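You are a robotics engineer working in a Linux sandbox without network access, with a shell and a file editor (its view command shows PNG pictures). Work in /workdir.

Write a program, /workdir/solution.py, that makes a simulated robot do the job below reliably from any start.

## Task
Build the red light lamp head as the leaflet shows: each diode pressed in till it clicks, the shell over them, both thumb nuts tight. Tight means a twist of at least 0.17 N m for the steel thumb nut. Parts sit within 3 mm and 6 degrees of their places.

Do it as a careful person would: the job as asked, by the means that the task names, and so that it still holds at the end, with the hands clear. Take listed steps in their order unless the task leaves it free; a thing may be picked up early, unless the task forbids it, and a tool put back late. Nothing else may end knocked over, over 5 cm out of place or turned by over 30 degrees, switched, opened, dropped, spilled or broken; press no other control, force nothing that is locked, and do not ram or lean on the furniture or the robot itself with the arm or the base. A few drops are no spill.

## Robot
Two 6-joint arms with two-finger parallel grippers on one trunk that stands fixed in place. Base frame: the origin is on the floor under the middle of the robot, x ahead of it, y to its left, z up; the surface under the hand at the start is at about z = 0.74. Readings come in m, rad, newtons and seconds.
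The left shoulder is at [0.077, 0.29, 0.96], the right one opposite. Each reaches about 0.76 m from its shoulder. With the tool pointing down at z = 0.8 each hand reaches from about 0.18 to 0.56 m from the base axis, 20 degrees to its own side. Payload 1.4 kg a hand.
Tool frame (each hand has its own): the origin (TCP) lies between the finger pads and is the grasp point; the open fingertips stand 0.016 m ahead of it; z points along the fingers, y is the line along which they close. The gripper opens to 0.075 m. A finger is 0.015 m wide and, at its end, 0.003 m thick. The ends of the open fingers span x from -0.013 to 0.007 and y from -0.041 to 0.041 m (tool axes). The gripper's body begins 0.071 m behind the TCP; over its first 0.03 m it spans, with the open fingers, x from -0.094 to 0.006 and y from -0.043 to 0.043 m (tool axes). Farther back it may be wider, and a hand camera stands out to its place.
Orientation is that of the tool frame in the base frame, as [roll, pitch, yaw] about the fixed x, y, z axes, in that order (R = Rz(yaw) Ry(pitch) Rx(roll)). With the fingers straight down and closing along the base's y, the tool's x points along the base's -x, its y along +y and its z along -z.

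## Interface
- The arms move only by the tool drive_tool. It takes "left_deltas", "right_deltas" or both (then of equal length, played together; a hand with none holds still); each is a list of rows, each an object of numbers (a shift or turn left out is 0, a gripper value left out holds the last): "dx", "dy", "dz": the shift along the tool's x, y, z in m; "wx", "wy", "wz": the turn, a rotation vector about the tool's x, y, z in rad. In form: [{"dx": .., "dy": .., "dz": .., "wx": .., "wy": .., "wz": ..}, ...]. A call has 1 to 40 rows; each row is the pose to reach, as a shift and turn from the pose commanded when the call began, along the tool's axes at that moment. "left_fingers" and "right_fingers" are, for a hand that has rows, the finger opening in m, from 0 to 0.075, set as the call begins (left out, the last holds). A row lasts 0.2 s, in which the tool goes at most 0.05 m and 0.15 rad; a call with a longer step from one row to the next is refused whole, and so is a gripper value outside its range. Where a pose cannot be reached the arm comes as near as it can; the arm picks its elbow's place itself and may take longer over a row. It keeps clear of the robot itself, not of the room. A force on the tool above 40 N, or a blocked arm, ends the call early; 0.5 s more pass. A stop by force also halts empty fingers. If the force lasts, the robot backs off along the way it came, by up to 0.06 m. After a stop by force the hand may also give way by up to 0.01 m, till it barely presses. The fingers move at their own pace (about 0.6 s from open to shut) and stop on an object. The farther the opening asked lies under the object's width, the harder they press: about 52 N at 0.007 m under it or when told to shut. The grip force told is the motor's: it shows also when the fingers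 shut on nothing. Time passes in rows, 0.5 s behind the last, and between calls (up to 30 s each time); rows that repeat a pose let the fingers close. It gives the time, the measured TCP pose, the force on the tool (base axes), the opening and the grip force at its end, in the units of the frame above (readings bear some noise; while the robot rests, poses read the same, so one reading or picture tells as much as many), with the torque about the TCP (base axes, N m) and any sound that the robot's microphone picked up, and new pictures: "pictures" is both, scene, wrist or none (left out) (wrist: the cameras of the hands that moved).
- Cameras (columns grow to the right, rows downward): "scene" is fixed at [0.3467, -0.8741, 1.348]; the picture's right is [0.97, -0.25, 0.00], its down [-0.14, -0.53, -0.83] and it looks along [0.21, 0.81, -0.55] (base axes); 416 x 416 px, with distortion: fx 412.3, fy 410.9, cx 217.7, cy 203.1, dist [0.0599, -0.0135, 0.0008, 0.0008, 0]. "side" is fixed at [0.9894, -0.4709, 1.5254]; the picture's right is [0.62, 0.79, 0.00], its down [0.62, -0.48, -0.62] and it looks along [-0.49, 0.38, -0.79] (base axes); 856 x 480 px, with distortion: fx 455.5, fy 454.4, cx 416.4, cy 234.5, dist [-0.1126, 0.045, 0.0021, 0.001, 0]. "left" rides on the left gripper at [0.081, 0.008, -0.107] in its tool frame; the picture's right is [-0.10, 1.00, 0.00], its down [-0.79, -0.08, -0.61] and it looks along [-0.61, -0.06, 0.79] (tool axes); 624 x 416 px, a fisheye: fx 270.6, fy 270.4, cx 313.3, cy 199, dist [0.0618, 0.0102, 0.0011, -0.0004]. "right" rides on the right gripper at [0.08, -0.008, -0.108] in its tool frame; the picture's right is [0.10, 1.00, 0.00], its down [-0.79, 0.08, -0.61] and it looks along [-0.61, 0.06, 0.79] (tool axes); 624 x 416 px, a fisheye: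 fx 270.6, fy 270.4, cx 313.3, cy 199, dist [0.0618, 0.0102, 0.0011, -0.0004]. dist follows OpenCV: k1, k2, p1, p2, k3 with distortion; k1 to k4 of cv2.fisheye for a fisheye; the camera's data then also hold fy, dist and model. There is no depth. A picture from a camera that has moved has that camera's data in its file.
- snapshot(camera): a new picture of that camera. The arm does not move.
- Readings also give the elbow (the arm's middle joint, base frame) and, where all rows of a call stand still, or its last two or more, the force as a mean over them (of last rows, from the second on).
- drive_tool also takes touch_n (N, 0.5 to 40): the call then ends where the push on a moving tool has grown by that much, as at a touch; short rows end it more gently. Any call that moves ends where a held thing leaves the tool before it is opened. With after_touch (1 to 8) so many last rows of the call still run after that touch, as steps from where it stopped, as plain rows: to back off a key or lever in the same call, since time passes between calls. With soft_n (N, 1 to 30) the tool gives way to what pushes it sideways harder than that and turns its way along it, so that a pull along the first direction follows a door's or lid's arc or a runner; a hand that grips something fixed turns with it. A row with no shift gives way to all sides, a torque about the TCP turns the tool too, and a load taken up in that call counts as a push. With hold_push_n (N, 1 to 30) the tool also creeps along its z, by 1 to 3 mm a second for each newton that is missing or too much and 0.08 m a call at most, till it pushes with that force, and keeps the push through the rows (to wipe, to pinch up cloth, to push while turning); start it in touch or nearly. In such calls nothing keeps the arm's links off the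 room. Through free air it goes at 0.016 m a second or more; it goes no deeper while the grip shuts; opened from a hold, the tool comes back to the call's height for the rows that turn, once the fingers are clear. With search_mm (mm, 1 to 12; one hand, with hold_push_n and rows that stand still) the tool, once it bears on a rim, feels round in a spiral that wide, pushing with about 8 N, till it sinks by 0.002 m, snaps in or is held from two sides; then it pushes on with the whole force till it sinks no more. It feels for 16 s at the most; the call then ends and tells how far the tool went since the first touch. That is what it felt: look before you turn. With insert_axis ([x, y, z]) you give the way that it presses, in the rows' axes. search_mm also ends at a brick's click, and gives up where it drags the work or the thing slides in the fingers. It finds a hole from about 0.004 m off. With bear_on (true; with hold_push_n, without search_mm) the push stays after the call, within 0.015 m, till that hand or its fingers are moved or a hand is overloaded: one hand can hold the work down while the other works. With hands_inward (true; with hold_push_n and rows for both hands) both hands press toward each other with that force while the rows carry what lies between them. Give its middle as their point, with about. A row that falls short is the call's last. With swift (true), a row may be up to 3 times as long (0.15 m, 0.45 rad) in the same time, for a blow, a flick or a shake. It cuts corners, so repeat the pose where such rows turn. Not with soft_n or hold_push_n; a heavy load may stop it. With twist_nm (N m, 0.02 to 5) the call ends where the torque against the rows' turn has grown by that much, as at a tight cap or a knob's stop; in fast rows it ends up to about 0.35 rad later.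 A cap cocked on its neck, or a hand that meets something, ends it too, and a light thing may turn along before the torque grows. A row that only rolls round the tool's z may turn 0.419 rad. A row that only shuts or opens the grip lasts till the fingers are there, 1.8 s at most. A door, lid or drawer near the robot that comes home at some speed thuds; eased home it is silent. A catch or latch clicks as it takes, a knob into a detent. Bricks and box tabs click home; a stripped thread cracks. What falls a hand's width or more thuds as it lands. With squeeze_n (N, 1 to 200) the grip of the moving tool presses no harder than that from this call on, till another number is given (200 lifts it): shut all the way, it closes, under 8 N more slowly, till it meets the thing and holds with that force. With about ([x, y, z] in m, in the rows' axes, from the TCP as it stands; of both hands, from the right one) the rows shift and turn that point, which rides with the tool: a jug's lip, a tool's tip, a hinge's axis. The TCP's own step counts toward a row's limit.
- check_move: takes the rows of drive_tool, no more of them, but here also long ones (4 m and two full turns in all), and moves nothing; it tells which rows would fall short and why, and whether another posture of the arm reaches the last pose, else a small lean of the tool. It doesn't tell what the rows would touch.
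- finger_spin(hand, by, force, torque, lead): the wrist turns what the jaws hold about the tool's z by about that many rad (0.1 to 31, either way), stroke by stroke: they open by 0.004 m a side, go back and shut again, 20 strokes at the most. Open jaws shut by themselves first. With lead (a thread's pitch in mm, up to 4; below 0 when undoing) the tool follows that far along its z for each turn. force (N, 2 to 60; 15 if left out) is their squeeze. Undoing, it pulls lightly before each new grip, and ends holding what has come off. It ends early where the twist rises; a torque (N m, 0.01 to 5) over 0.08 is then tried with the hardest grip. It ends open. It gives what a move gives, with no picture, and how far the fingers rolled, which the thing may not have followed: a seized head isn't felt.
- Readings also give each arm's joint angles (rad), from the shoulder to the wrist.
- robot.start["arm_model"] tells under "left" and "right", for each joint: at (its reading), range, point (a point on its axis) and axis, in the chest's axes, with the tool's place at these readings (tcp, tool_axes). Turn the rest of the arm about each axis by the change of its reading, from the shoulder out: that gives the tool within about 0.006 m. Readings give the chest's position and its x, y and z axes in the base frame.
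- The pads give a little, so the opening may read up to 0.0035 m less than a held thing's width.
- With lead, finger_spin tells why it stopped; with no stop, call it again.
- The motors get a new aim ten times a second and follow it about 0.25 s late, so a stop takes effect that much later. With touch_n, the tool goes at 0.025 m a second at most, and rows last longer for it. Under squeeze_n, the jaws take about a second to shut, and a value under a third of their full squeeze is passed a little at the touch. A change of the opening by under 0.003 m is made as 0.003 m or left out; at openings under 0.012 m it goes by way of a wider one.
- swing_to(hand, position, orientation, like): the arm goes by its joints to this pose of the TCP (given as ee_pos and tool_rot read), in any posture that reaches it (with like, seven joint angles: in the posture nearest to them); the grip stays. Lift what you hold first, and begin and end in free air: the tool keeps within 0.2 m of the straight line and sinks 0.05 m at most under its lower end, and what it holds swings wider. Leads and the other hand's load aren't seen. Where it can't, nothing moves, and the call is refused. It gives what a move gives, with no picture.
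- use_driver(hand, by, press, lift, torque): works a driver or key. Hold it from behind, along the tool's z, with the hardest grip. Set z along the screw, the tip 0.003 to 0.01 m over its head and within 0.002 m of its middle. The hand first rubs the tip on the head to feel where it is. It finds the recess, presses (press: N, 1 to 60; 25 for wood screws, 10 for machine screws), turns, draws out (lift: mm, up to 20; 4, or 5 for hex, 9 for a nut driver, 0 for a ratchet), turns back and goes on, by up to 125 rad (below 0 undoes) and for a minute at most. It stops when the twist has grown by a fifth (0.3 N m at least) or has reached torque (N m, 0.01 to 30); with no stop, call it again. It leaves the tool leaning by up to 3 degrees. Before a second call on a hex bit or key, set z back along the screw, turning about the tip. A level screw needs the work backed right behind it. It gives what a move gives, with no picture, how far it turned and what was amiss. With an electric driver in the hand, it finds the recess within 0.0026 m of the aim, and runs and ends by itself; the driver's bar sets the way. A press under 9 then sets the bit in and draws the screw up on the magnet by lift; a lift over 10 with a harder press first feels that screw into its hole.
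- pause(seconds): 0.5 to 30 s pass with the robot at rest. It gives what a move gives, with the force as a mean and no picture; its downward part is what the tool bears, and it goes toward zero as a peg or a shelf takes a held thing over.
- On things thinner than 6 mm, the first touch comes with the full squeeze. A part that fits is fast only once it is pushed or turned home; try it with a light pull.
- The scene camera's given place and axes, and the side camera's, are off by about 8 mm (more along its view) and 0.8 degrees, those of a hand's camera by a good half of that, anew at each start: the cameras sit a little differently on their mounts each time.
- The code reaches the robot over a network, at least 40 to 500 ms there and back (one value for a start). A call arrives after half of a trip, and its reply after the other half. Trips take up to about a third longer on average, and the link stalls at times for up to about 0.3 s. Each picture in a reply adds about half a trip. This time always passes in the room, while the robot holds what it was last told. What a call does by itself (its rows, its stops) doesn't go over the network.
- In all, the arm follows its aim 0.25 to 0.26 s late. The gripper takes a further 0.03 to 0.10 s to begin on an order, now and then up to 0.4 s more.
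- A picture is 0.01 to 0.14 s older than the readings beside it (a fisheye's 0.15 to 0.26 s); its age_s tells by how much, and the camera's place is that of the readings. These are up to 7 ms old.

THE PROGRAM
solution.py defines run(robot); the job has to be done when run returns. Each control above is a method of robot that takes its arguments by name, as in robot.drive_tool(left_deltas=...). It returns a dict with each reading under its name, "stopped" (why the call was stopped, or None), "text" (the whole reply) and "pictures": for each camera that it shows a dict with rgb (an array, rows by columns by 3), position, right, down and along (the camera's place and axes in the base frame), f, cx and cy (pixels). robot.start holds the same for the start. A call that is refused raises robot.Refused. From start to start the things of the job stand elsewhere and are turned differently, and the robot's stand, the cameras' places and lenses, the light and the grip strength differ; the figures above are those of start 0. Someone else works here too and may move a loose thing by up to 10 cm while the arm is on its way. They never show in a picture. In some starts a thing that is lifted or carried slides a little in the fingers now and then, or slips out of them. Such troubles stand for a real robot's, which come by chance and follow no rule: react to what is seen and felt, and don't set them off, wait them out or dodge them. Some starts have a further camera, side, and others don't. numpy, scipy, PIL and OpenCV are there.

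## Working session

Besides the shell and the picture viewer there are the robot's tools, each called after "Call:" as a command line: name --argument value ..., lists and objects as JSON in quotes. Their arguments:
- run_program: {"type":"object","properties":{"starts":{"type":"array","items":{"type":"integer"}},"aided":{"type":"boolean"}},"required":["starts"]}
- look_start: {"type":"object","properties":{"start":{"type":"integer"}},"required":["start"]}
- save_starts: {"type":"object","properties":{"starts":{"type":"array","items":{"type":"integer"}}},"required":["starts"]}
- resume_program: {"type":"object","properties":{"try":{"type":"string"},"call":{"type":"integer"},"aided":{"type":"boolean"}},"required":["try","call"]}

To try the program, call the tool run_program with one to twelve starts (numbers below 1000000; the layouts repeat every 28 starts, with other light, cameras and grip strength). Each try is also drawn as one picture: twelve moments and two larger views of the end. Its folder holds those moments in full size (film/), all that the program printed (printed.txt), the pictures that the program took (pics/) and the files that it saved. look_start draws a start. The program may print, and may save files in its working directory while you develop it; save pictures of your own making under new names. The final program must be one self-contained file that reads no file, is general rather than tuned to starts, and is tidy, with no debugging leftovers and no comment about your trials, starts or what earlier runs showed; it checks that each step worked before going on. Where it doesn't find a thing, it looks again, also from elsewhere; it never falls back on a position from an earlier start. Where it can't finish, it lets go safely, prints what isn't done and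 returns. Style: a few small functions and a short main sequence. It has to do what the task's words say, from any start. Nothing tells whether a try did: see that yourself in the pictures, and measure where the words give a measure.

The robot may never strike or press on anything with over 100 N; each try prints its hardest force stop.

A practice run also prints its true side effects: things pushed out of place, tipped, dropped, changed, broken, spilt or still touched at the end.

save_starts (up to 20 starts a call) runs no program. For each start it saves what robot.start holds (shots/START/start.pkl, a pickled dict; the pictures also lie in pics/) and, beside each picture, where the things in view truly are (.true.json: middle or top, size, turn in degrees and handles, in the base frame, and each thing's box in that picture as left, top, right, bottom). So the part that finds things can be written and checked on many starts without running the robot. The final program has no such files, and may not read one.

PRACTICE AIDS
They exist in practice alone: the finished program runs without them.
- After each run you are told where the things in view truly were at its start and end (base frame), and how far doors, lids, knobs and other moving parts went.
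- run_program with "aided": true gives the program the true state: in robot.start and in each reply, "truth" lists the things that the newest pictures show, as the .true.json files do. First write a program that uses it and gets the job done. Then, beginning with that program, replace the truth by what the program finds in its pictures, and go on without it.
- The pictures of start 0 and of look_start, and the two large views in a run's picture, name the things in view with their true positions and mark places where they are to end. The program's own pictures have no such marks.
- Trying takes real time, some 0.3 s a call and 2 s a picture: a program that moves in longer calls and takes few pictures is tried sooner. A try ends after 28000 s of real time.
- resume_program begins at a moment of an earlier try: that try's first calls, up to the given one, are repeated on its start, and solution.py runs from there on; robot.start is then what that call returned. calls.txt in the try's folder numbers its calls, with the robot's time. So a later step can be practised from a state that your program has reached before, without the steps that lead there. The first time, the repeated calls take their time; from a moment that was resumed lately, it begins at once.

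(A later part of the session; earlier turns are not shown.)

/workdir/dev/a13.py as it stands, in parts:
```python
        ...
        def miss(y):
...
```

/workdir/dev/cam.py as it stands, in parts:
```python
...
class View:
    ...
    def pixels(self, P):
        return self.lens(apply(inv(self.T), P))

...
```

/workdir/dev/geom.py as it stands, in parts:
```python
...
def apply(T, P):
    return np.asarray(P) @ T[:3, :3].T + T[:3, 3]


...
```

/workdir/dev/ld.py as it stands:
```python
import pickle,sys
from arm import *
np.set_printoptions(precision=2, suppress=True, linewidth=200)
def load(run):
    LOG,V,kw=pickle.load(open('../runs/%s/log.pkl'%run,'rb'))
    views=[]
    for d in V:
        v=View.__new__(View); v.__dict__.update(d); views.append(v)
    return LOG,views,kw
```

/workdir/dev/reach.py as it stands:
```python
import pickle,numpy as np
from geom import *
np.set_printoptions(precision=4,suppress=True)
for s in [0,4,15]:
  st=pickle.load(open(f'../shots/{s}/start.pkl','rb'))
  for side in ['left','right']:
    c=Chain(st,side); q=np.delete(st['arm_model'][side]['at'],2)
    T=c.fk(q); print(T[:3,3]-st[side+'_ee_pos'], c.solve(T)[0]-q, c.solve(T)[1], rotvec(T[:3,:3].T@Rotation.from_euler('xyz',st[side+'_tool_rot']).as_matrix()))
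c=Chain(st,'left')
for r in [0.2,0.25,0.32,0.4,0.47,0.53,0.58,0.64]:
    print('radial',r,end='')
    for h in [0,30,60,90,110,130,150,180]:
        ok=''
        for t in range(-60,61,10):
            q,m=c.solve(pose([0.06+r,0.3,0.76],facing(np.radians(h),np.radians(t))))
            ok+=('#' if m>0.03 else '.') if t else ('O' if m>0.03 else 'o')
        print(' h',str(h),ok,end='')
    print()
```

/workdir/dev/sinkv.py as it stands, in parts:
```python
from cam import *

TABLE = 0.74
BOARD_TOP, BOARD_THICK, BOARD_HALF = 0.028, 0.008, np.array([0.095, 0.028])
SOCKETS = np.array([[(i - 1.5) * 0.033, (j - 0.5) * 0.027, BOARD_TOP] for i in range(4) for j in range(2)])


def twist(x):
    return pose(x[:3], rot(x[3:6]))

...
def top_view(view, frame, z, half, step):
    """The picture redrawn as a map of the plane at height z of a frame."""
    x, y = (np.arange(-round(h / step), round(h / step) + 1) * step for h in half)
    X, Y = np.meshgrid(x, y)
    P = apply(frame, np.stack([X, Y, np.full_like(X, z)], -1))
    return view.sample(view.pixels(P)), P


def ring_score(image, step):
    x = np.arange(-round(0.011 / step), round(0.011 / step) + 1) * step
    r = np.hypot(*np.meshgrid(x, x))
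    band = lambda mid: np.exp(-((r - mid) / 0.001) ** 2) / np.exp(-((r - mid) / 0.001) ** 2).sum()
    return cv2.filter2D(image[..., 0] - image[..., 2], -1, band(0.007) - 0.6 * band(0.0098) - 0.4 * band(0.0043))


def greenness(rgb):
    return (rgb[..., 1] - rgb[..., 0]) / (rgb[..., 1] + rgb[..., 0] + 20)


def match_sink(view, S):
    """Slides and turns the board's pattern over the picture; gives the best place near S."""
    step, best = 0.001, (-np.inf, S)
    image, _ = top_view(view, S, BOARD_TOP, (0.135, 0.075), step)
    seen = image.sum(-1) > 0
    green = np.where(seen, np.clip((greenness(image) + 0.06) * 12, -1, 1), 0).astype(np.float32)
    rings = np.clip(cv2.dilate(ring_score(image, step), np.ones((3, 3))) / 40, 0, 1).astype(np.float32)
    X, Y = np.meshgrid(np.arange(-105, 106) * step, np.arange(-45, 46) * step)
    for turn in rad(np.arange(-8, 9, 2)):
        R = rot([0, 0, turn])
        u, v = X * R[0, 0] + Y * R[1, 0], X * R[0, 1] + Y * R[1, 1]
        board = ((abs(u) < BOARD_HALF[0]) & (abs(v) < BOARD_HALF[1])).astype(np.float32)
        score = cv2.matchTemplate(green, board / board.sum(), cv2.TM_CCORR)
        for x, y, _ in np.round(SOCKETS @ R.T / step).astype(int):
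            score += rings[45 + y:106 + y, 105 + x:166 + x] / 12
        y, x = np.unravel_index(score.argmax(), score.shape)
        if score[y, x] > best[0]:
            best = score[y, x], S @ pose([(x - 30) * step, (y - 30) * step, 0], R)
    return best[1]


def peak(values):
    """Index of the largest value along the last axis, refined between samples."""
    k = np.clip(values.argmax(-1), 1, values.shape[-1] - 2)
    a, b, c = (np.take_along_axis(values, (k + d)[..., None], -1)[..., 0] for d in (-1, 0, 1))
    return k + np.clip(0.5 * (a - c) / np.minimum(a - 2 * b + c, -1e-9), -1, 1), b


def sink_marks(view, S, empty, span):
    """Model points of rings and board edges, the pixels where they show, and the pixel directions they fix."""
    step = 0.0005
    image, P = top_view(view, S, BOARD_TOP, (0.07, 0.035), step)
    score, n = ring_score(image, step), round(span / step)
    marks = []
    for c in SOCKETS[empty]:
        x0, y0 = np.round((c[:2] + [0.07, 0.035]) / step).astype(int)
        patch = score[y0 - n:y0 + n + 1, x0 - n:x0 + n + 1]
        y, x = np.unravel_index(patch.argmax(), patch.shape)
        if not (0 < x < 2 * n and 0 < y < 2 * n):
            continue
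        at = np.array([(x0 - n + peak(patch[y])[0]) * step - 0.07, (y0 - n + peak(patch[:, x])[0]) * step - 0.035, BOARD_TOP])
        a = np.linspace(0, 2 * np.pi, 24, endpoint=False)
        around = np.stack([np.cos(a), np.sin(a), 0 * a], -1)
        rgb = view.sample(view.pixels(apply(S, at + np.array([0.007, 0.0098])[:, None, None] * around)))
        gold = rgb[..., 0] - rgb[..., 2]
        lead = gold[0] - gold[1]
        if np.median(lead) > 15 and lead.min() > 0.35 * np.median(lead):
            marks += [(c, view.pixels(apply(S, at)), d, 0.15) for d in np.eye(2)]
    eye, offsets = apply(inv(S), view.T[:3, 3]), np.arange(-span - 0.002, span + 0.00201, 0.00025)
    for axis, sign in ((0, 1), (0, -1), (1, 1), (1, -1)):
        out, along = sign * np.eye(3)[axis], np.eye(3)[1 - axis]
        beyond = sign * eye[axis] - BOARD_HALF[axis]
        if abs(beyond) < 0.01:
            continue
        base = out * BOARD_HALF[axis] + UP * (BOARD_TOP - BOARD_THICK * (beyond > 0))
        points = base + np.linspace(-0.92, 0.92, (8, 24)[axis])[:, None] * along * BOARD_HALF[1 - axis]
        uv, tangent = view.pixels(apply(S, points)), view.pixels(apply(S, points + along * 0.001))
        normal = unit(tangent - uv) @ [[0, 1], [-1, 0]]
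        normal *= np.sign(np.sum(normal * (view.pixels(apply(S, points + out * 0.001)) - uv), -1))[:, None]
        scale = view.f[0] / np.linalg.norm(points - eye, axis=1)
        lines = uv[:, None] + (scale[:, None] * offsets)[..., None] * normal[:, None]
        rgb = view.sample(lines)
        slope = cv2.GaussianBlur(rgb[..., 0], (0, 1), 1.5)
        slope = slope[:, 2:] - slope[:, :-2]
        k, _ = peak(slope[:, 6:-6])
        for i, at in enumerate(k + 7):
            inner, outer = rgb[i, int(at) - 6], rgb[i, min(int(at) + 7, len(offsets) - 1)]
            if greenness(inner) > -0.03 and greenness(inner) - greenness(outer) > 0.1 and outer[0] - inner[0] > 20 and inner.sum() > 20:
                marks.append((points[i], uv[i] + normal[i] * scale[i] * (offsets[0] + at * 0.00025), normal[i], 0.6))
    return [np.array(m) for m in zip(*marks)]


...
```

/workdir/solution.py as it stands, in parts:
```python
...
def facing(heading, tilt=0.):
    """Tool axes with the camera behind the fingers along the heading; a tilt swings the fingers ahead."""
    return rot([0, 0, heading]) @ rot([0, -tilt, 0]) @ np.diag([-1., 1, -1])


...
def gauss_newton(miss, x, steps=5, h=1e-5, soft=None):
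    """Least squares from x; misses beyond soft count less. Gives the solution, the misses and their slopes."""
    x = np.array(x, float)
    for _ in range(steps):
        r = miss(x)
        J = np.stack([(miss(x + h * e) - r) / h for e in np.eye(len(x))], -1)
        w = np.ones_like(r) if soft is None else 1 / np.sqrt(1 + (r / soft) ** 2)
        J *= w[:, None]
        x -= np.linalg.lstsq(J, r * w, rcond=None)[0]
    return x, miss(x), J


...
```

View /workdir/v/m.png

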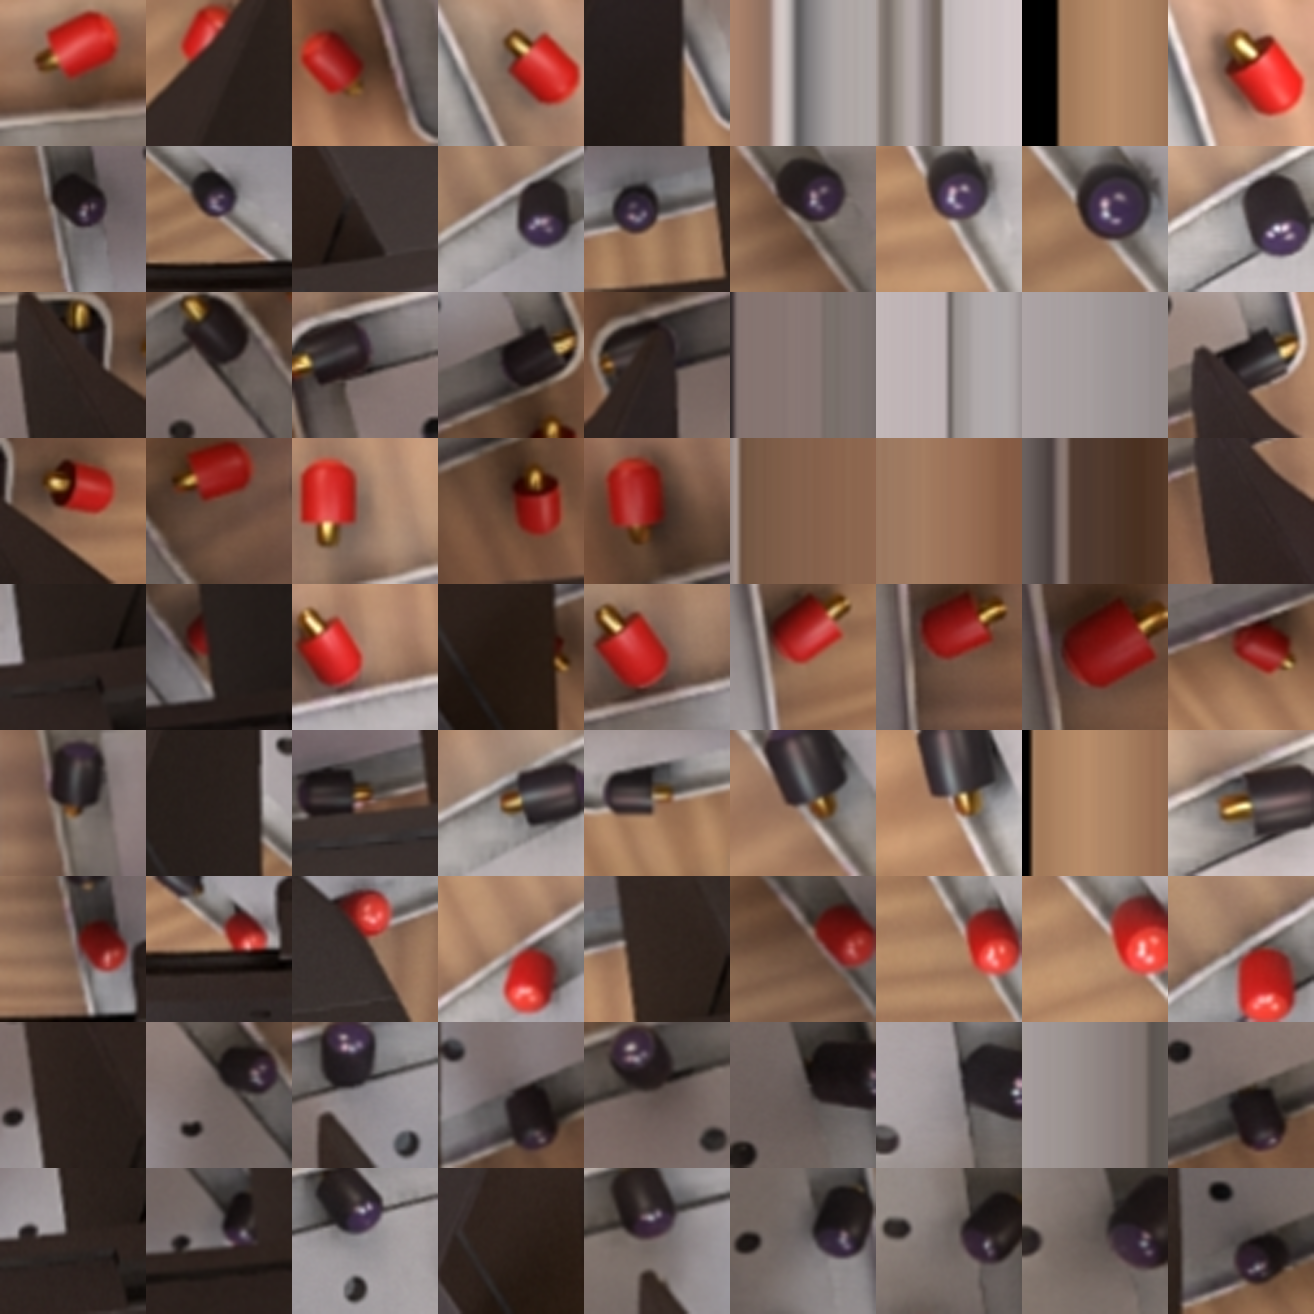

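```bash
cd /workdir/dev; cat > a19.py <<'EOF'
from ld import *
LOG, V, kw = load('019_start0')
ims = []
FINGER = np.array([[6.5, 0, 16], [6.5, 2.7, 16], [-4.7, 0, 16], [-4.7, 2.7, 16], [6.5, 7, -8], [-26.5, 0, -8], [-26.5, 4, -8]])
for v in (V[0], V[2]):
    im = (255 * (v.rgb / 255.) ** 0.55).astype(np.uint8)
    im = cv2.resize(im, None, fx=1.5, fy=1.5, interpolation=cv2.INTER_CUBIC)
    for s in (-1, 1):
        for z in range(16, -75, -10):
            for y in range(0, 45, 10):
                p = v.pixels(apply(v.tool, np.array([6.5, s * (v.opening * 500 + y), z]) / 1000)) * 1.5 + 0.25
                cv2.circle(im, tuple(p.round().astype(int)), 1, (255, 255, 0), -1)
            for x in range(-10, -100, -20):
                p = v.pixels(apply(v.tool, np.array([x, s * (v.opening * 500), z]) / 1000)) * 1.5 + 0.25
                if s > 0: cv2.circle(im, tuple(p.round().astype(int)), 1, (0, 255, 255), -1)
    ims.append(im); print(v.opening)
cv2.imwrite('../v/m.png', np.hstack(ims)[..., ::-1])
EOF
python3 a19.py
```

```text
0.0449
0.0231
```

View /workdir/v/m.png

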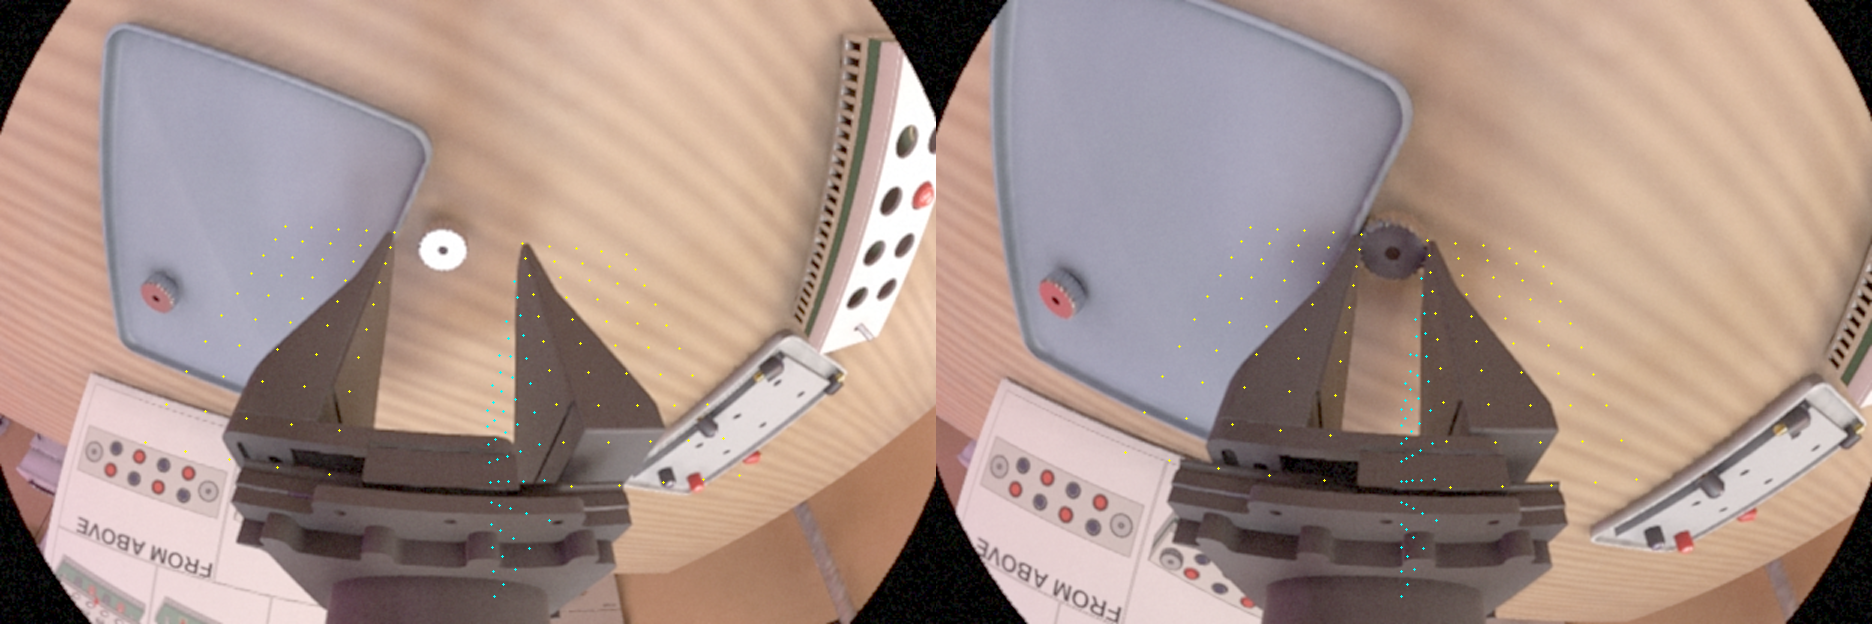

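```bash
cd /workdir/dev; mkdir -p old; mv a[0-9]*.py x[0-9]*.py xbase.py kin.py reach.py old/; cp geom.py cam.py sinkv.py arm.py calib.py old/
cat > mk.sh <<'EOF'
#!/bin/bash
# mk.sh files... ; FINAL=1 strips the debugging lines
cd /workdir/dev
for f in "$@"; do grep -v '^from [a-z_]* import \*' $f | sed '/./,$!d'; echo; echo; done > /tmp/all.py
if [ -n "$FINAL" ]; then grep -v '#dbg' /tmp/all.py | sed -e :a -e '/^\n*$/{$d;N;ba' -e '}' > ../solution.py; else cp /tmp/all.py ../solution.py; fi
python3 -m py_compile ../solution.py && echo built $(wc -l < ../solution.py)
EOF
cat > geom.py <<'EOF'
"""Builds the red light lamp head: diodes into the heat sink, the shell over them, both thumb nuts tight."""
import cv2
import numpy as np
from scipy.spatial.transform import Rotation

rad = np.radians
UP, MM, TABLE = np.array([0., 0., 1.]), 0.001, 0.74


class Stuck(Exception):
    """The job cannot go on."""


# ---------------------------------------------------------------- poses and fitting

def norm(v):
    return np.linalg.norm(v, axis=-1)


def unit(v):
    return np.asarray(v) / (norm(v)[..., None] + 1e-12)


def rot(v):
    v = np.asarray(v, float)
    return cv2.Rodrigues(v)[0] if v.ndim == 1 else Rotation.from_rotvec(v).as_matrix()


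def pose(p=(0, 0, 0), R=np.eye(3)):
    T = np.zeros(np.broadcast_shapes(np.shape(p)[:-1], R.shape[:-2]) + (4, 4))
    T[..., :3, :3], T[..., :3, 3], T[..., 3, 3] = R, p, 1
    return T


def inv(T):
    return np.linalg.inv(T)


def apply(T, P):
    """Points carried by one pose, or by each of many."""
    return np.asarray(P) @ np.swapaxes(T[..., :3, :3], -1, -2) + (T[:3, 3] if T.ndim == 2 else T[:, None, :3, 3])


def shifted(T, v):
    return pose(T[..., :3, 3] + v, T[..., :3, :3])


def twist(x):
    return pose(x[:3], rot(x[3:6]))


def untwist(T):
    return np.r_[T[:3, 3], Rotation.from_matrix(T[:3, :3]).as_rotvec()]


def turn(angle):
    return rot(np.multiply.outer(angle, UP))


def facing(heading, tilt=0.):
    """Tool axes with the camera behind the fingers along the heading; a tilt swings the fingers ahead."""
    return turn(heading) @ rot(np.multiply.outer(tilt, [0, -1, 0])) @ np.diag([-1., 1, -1])


def on_table(x, y, yaw=0.):
    return pose(np.stack([x, y, np.full_like(x, TABLE, float)], -1), turn(yaw))


def yaw_of(T):
    return np.arctan2(T[..., 1, 0], T[..., 0, 0])


def grid(*values):
    """All combinations of the values, as one flat array for each."""
    return [a.ravel() for a in np.meshgrid(*values, indexing='ij')]


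def circle(count, radius=1., z=0.):
    a = np.linspace(0, 2 * np.pi, count, endpoint=False)
    return np.stack([radius * np.cos(a), radius * np.sin(a), np.full(count, z)], -1)


def peak(values):
    """Index of the largest value along the last axis, refined between samples."""
    k = np.clip(values.argmax(-1), 1, values.shape[-1] - 2)
    a, b, c = (np.take_along_axis(values, (k + d)[..., None], -1)[..., 0] for d in (-1, 0, 1))
    return k + np.clip(0.5 * (a - c) / np.minimum(a - 2 * b + c, -1e-9), -1, 1)


def gauss_newton(miss, x, steps, soft):
    """Least squares from x; misses beyond soft count less. Gives the solution, the misses and their slopes."""
    x = np.array(x, float)
    for _ in range(steps):
        r = miss(x)
        w = 1 / np.sqrt(1 + (r / soft) ** 2)
        J = np.stack([(miss(x + 1e-5 * e) - r) / 1e-5 for e in np.eye(len(x))], -1) * w[:, None]
        x -= np.linalg.lstsq(J, r * w, rcond=None)[0]
    return x, miss(x), J
EOF
cat > cam.py <<'EOF'
from geom import *

# ---------------------------------------------------------------- pictures

class View:
    """A picture with its lens, the camera's pose T, and the pixels that the robot's own hand leaves free."""

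    def __init__(self, pic):
        self.rgb = np.asarray(pic['rgb'], np.float32)
        self.free = np.ones(self.rgb.shape[:2], np.float32)
        self.f, self.c = np.array([pic['f'], pic['fy']]), np.array([pic['cx'], pic['cy']])
        self.dist, self.fisheye = np.asarray(pic['dist'], float), pic['model'] == 'fisheye'
        axes = np.array([pic['right'], pic['down'], pic['along']]).T
        self.T = pose(pic['position'], Rotation.from_matrix(axes).as_matrix())

    @property
    def eye(self):
        return self.T[:3, 3]

    def lens(self, P):
        """Pixels of points given in the camera's frame."""
        k = self.dist
        if self.fisheye:
            r = norm(P[..., :2]) + 1e-12
            t = np.arctan2(r, P[..., 2])
            s = t * t
            xy = P[..., :2] * (t * (1 + s * (k[0] + s * (k[1] + s * (k[2] + s * k[3])))) / r)[..., None]
        else:
            x, y = np.moveaxis(np.clip(P[..., :2] / np.maximum(P[..., 2:], 1e-3), -1.5, 1.5), -1, 0)
            s = x * x + y * y
            g = 1 + s * (k[0] + s * (k[1] + s * k[4])) + 2 * k[2] * y + 2 * k[3] * x
            xy = np.stack([x * g + k[3] * s, y * g + k[2] * s], -1)
        return xy * self.f + self.c

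    def pixels(self, P):
        return self.lens((P - self.eye) @ self.T[:3, :3])

    def sample(self, uv, image=None):
        """Values of the picture, or of an image of its size, at these pixels."""
        image = self.rgb if image is None else image
        flat = np.asarray(uv, np.float32).reshape(-1, uv.shape[-2], 2)
        return cv2.remap(image, flat, None, cv2.INTER_LINEAR).reshape(uv.shape[:-1] + image.shape[2:])

    def shows(self, uv):
        return self.sample(uv, self.free) > 0.99

    def map(self, P):
        """The colours at points of the room, and which of them are in view."""
        uv = self.pixels(P)
        return self.sample(uv), self.shows(uv)

    def hide(self, outlines):
        """Marks the dark corners, and what lies within outlines given in the camera's frame, as not in view."""
        self.free = cv2.circle(self.free * 0, tuple(map(int, self.c)), 290, 1, -1)
        for P in outlines:
            P = np.concatenate([np.linspace(a, b, 8) for a, b in zip(P, np.roll(P, -1, 0))])
            cv2.fillPoly(self.free, [self.lens(P).round().astype(np.int32)], 0)
        self.free = cv2.erode(self.free, np.ones((7, 7)))


def plane(frame, z, half, step):
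    """A grid of points at the height z of a frame."""
    X, Y = np.meshgrid(*(np.arange(-round(h / step), round(h / step) + 1) * step for h in half))
    return apply(frame, np.stack([X, Y, np.full_like(X, z)], -1))


def mean_map(views, P, feature):
    """A feature of the pictures at a grid of points, as the mean over the views that show each."""
    maps = [view.map(P) for view in views]
    return (sum(feature(rgb) * seen for rgb, seen in maps) / (sum(seen for _, seen in maps) + 0.01)).astype(np.float32)


def find_rectangle(views, feature, half, z, around, reach):
    """How well and where a rectangle at the height z shows as a patch of a feature, within reach of a place."""
    step, margin, best = 4 * MM, 0.02, (-np.inf, 0, 0, 0)
    P = plane(on_table(*around), z, np.add(reach, 0.12), step)
    image = mean_map(views, P, feature)
    for yaw in rad(np.arange(-90, 90, 3)):
        beyond = (abs(plane(pose(R=turn(-yaw)), 0, [norm(half + margin)] * 2, step)[..., :2]) - half).max(-1)
        inner, outer = beyond < 0, abs(beyond - margin / 2) < margin / 2
        score = cv2.filter2D(image, -1, inner / inner.sum() - 0.7 * outer / outer.sum(), borderType=cv2.BORDER_CONSTANT)
        best = max(best, (score.max(), *P.reshape(-1, 3)[score.argmax(), :2], yaw))
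    return best[0], on_table(*best[1:])


def nearer_twin(T, like):
    """Of a pose and the same turned half round, the one that lies more like another."""
    return T if T[:3, 0] @ like[:3, 0] > 0 else T @ pose(R=turn(np.pi))
EOF
python3 - <<'EOF'
s = open('old/sinkv.py').read()
s = s[s.index('def ring_score'):]
s = s[:s.index('def peak')] + s[s.index('def sink_marks'):]
head = '''from cam import *

# ---------------------------------------------------------------- the heat sink in pictures

BOARD_TOP, BOARD_THICK, BOARD_HALF = 0.0275, 0.008, np.array([0.095, 0.028])
SOCKETS = np.array([[(i - 1.5) * 0.033, (j - 0.5) * 0.027, BOARD_TOP] for i in range(4) for j in range(2)])


'''
s = s.replace('''    image, _ = top_view(view, S, BOARD_TOP, (0.135, 0.075), step)
    seen = image.sum(-1) > 0
''', '''    image, seen = view.map(plane(S, BOARD_TOP, (0.135, 0.075), step))
''').replace('''    image, P = top_view(view, S, BOARD_TOP, (0.07, 0.035), step)
    score, n = ring_score(image, step), round(span / step)
''', '''    score, n = ring_score(view.map(plane(S, BOARD_TOP, (0.07, 0.035), step))[0], step), round(span / step)
''').replace('peak(patch[y])[0]', 'peak(patch[y])').replace('peak(patch[:, x])[0]', 'peak(patch[:, x])').replace('k, _ = peak(', 'k = peak(').replace('''        a = np.linspace(0, 2 * np.pi, 24, endpoint=False)
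        around = np.stack([np.cos(a), np.sin(a), 0 * a], -1)
        rgb = view.sample(view.pixels(apply(S, at + np.array([0.007, 0.0098])[:, None, None] * around)))
''', '''        rgb = view.sample(view.pixels(apply(S, at + [circle(24, 0.007), circle(24, 0.0098)])))
''').replace('''    for turn in rad(np.arange(-8, 9, 2)):
        R = rot([0, 0, turn])
''', '''    for R in turn(rad(np.arange(-8, 9, 2))):
''').replace('view.T[:3, 3]', 'view.eye').replace('''def match_sink''', '''def green(rgb):
    return np.clip((greenness(rgb) + 0.03) * 10, 0, 1) * (rgb[..., 1] > rgb[..., 2])


def match_sink''')
open('sinkv.py', 'w').write(head + s)
EOF
sed -n 1,200p sinkv.py | head -30
```

```text
from cam import *

# ---------------------------------------------------------------- the heat sink in pictures

BOARD_TOP, BOARD_THICK, BOARD_HALF = 0.0275, 0.008, np.array([0.095, 0.028])
SOCKETS = np.array([[(i - 1.5) * 0.033, (j - 0.5) * 0.027, BOARD_TOP] for i in range(4) for j in range(2)])


def ring_score(image, step):
    x = np.arange(-round(0.011 / step), round(0.011 / step) + 1) * step
    r = np.hypot(*np.meshgrid(x, x))
    band = lambda mid: np.exp(-((r - mid) / 0.001) ** 2) / np.exp(-((r - mid) / 0.001) ** 2).sum()
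    return cv2.filter2D(image[..., 0] - image[..., 2], -1, band(0.007) - 0.6 * band(0.0098) - 0.4 * band(0.0043))


def greenness(rgb):
    return (rgb[..., 1] - rgb[..., 0]) / (rgb[..., 1] + rgb[..., 0] + 20)


def green(rgb):
    return np.clip((greenness(rgb) + 0.03) * 10, 0, 1) * (rgb[..., 1] > rgb[..., 2])


def match_sink(view, S):
    """Slides and turns the board's pattern over the picture; gives the best place near S."""
    step, best = 0.001, (-np.inf, S)
    image, seen = view.map(plane(S, BOARD_TOP, (0.135, 0.075), step))
    green = np.where(seen, np.clip((greenness(image) + 0.06) * 12, -1, 1), 0).astype(np.float32)
    rings = np.clip(cv2.dilate(ring_score(image, step), np.ones((3, 3))) / 40, 0, 1).astype(np.float32)
    X, Y = np.meshgrid(np.arange(-105, 106) * step, np.arange(-45, 46) * step)
```

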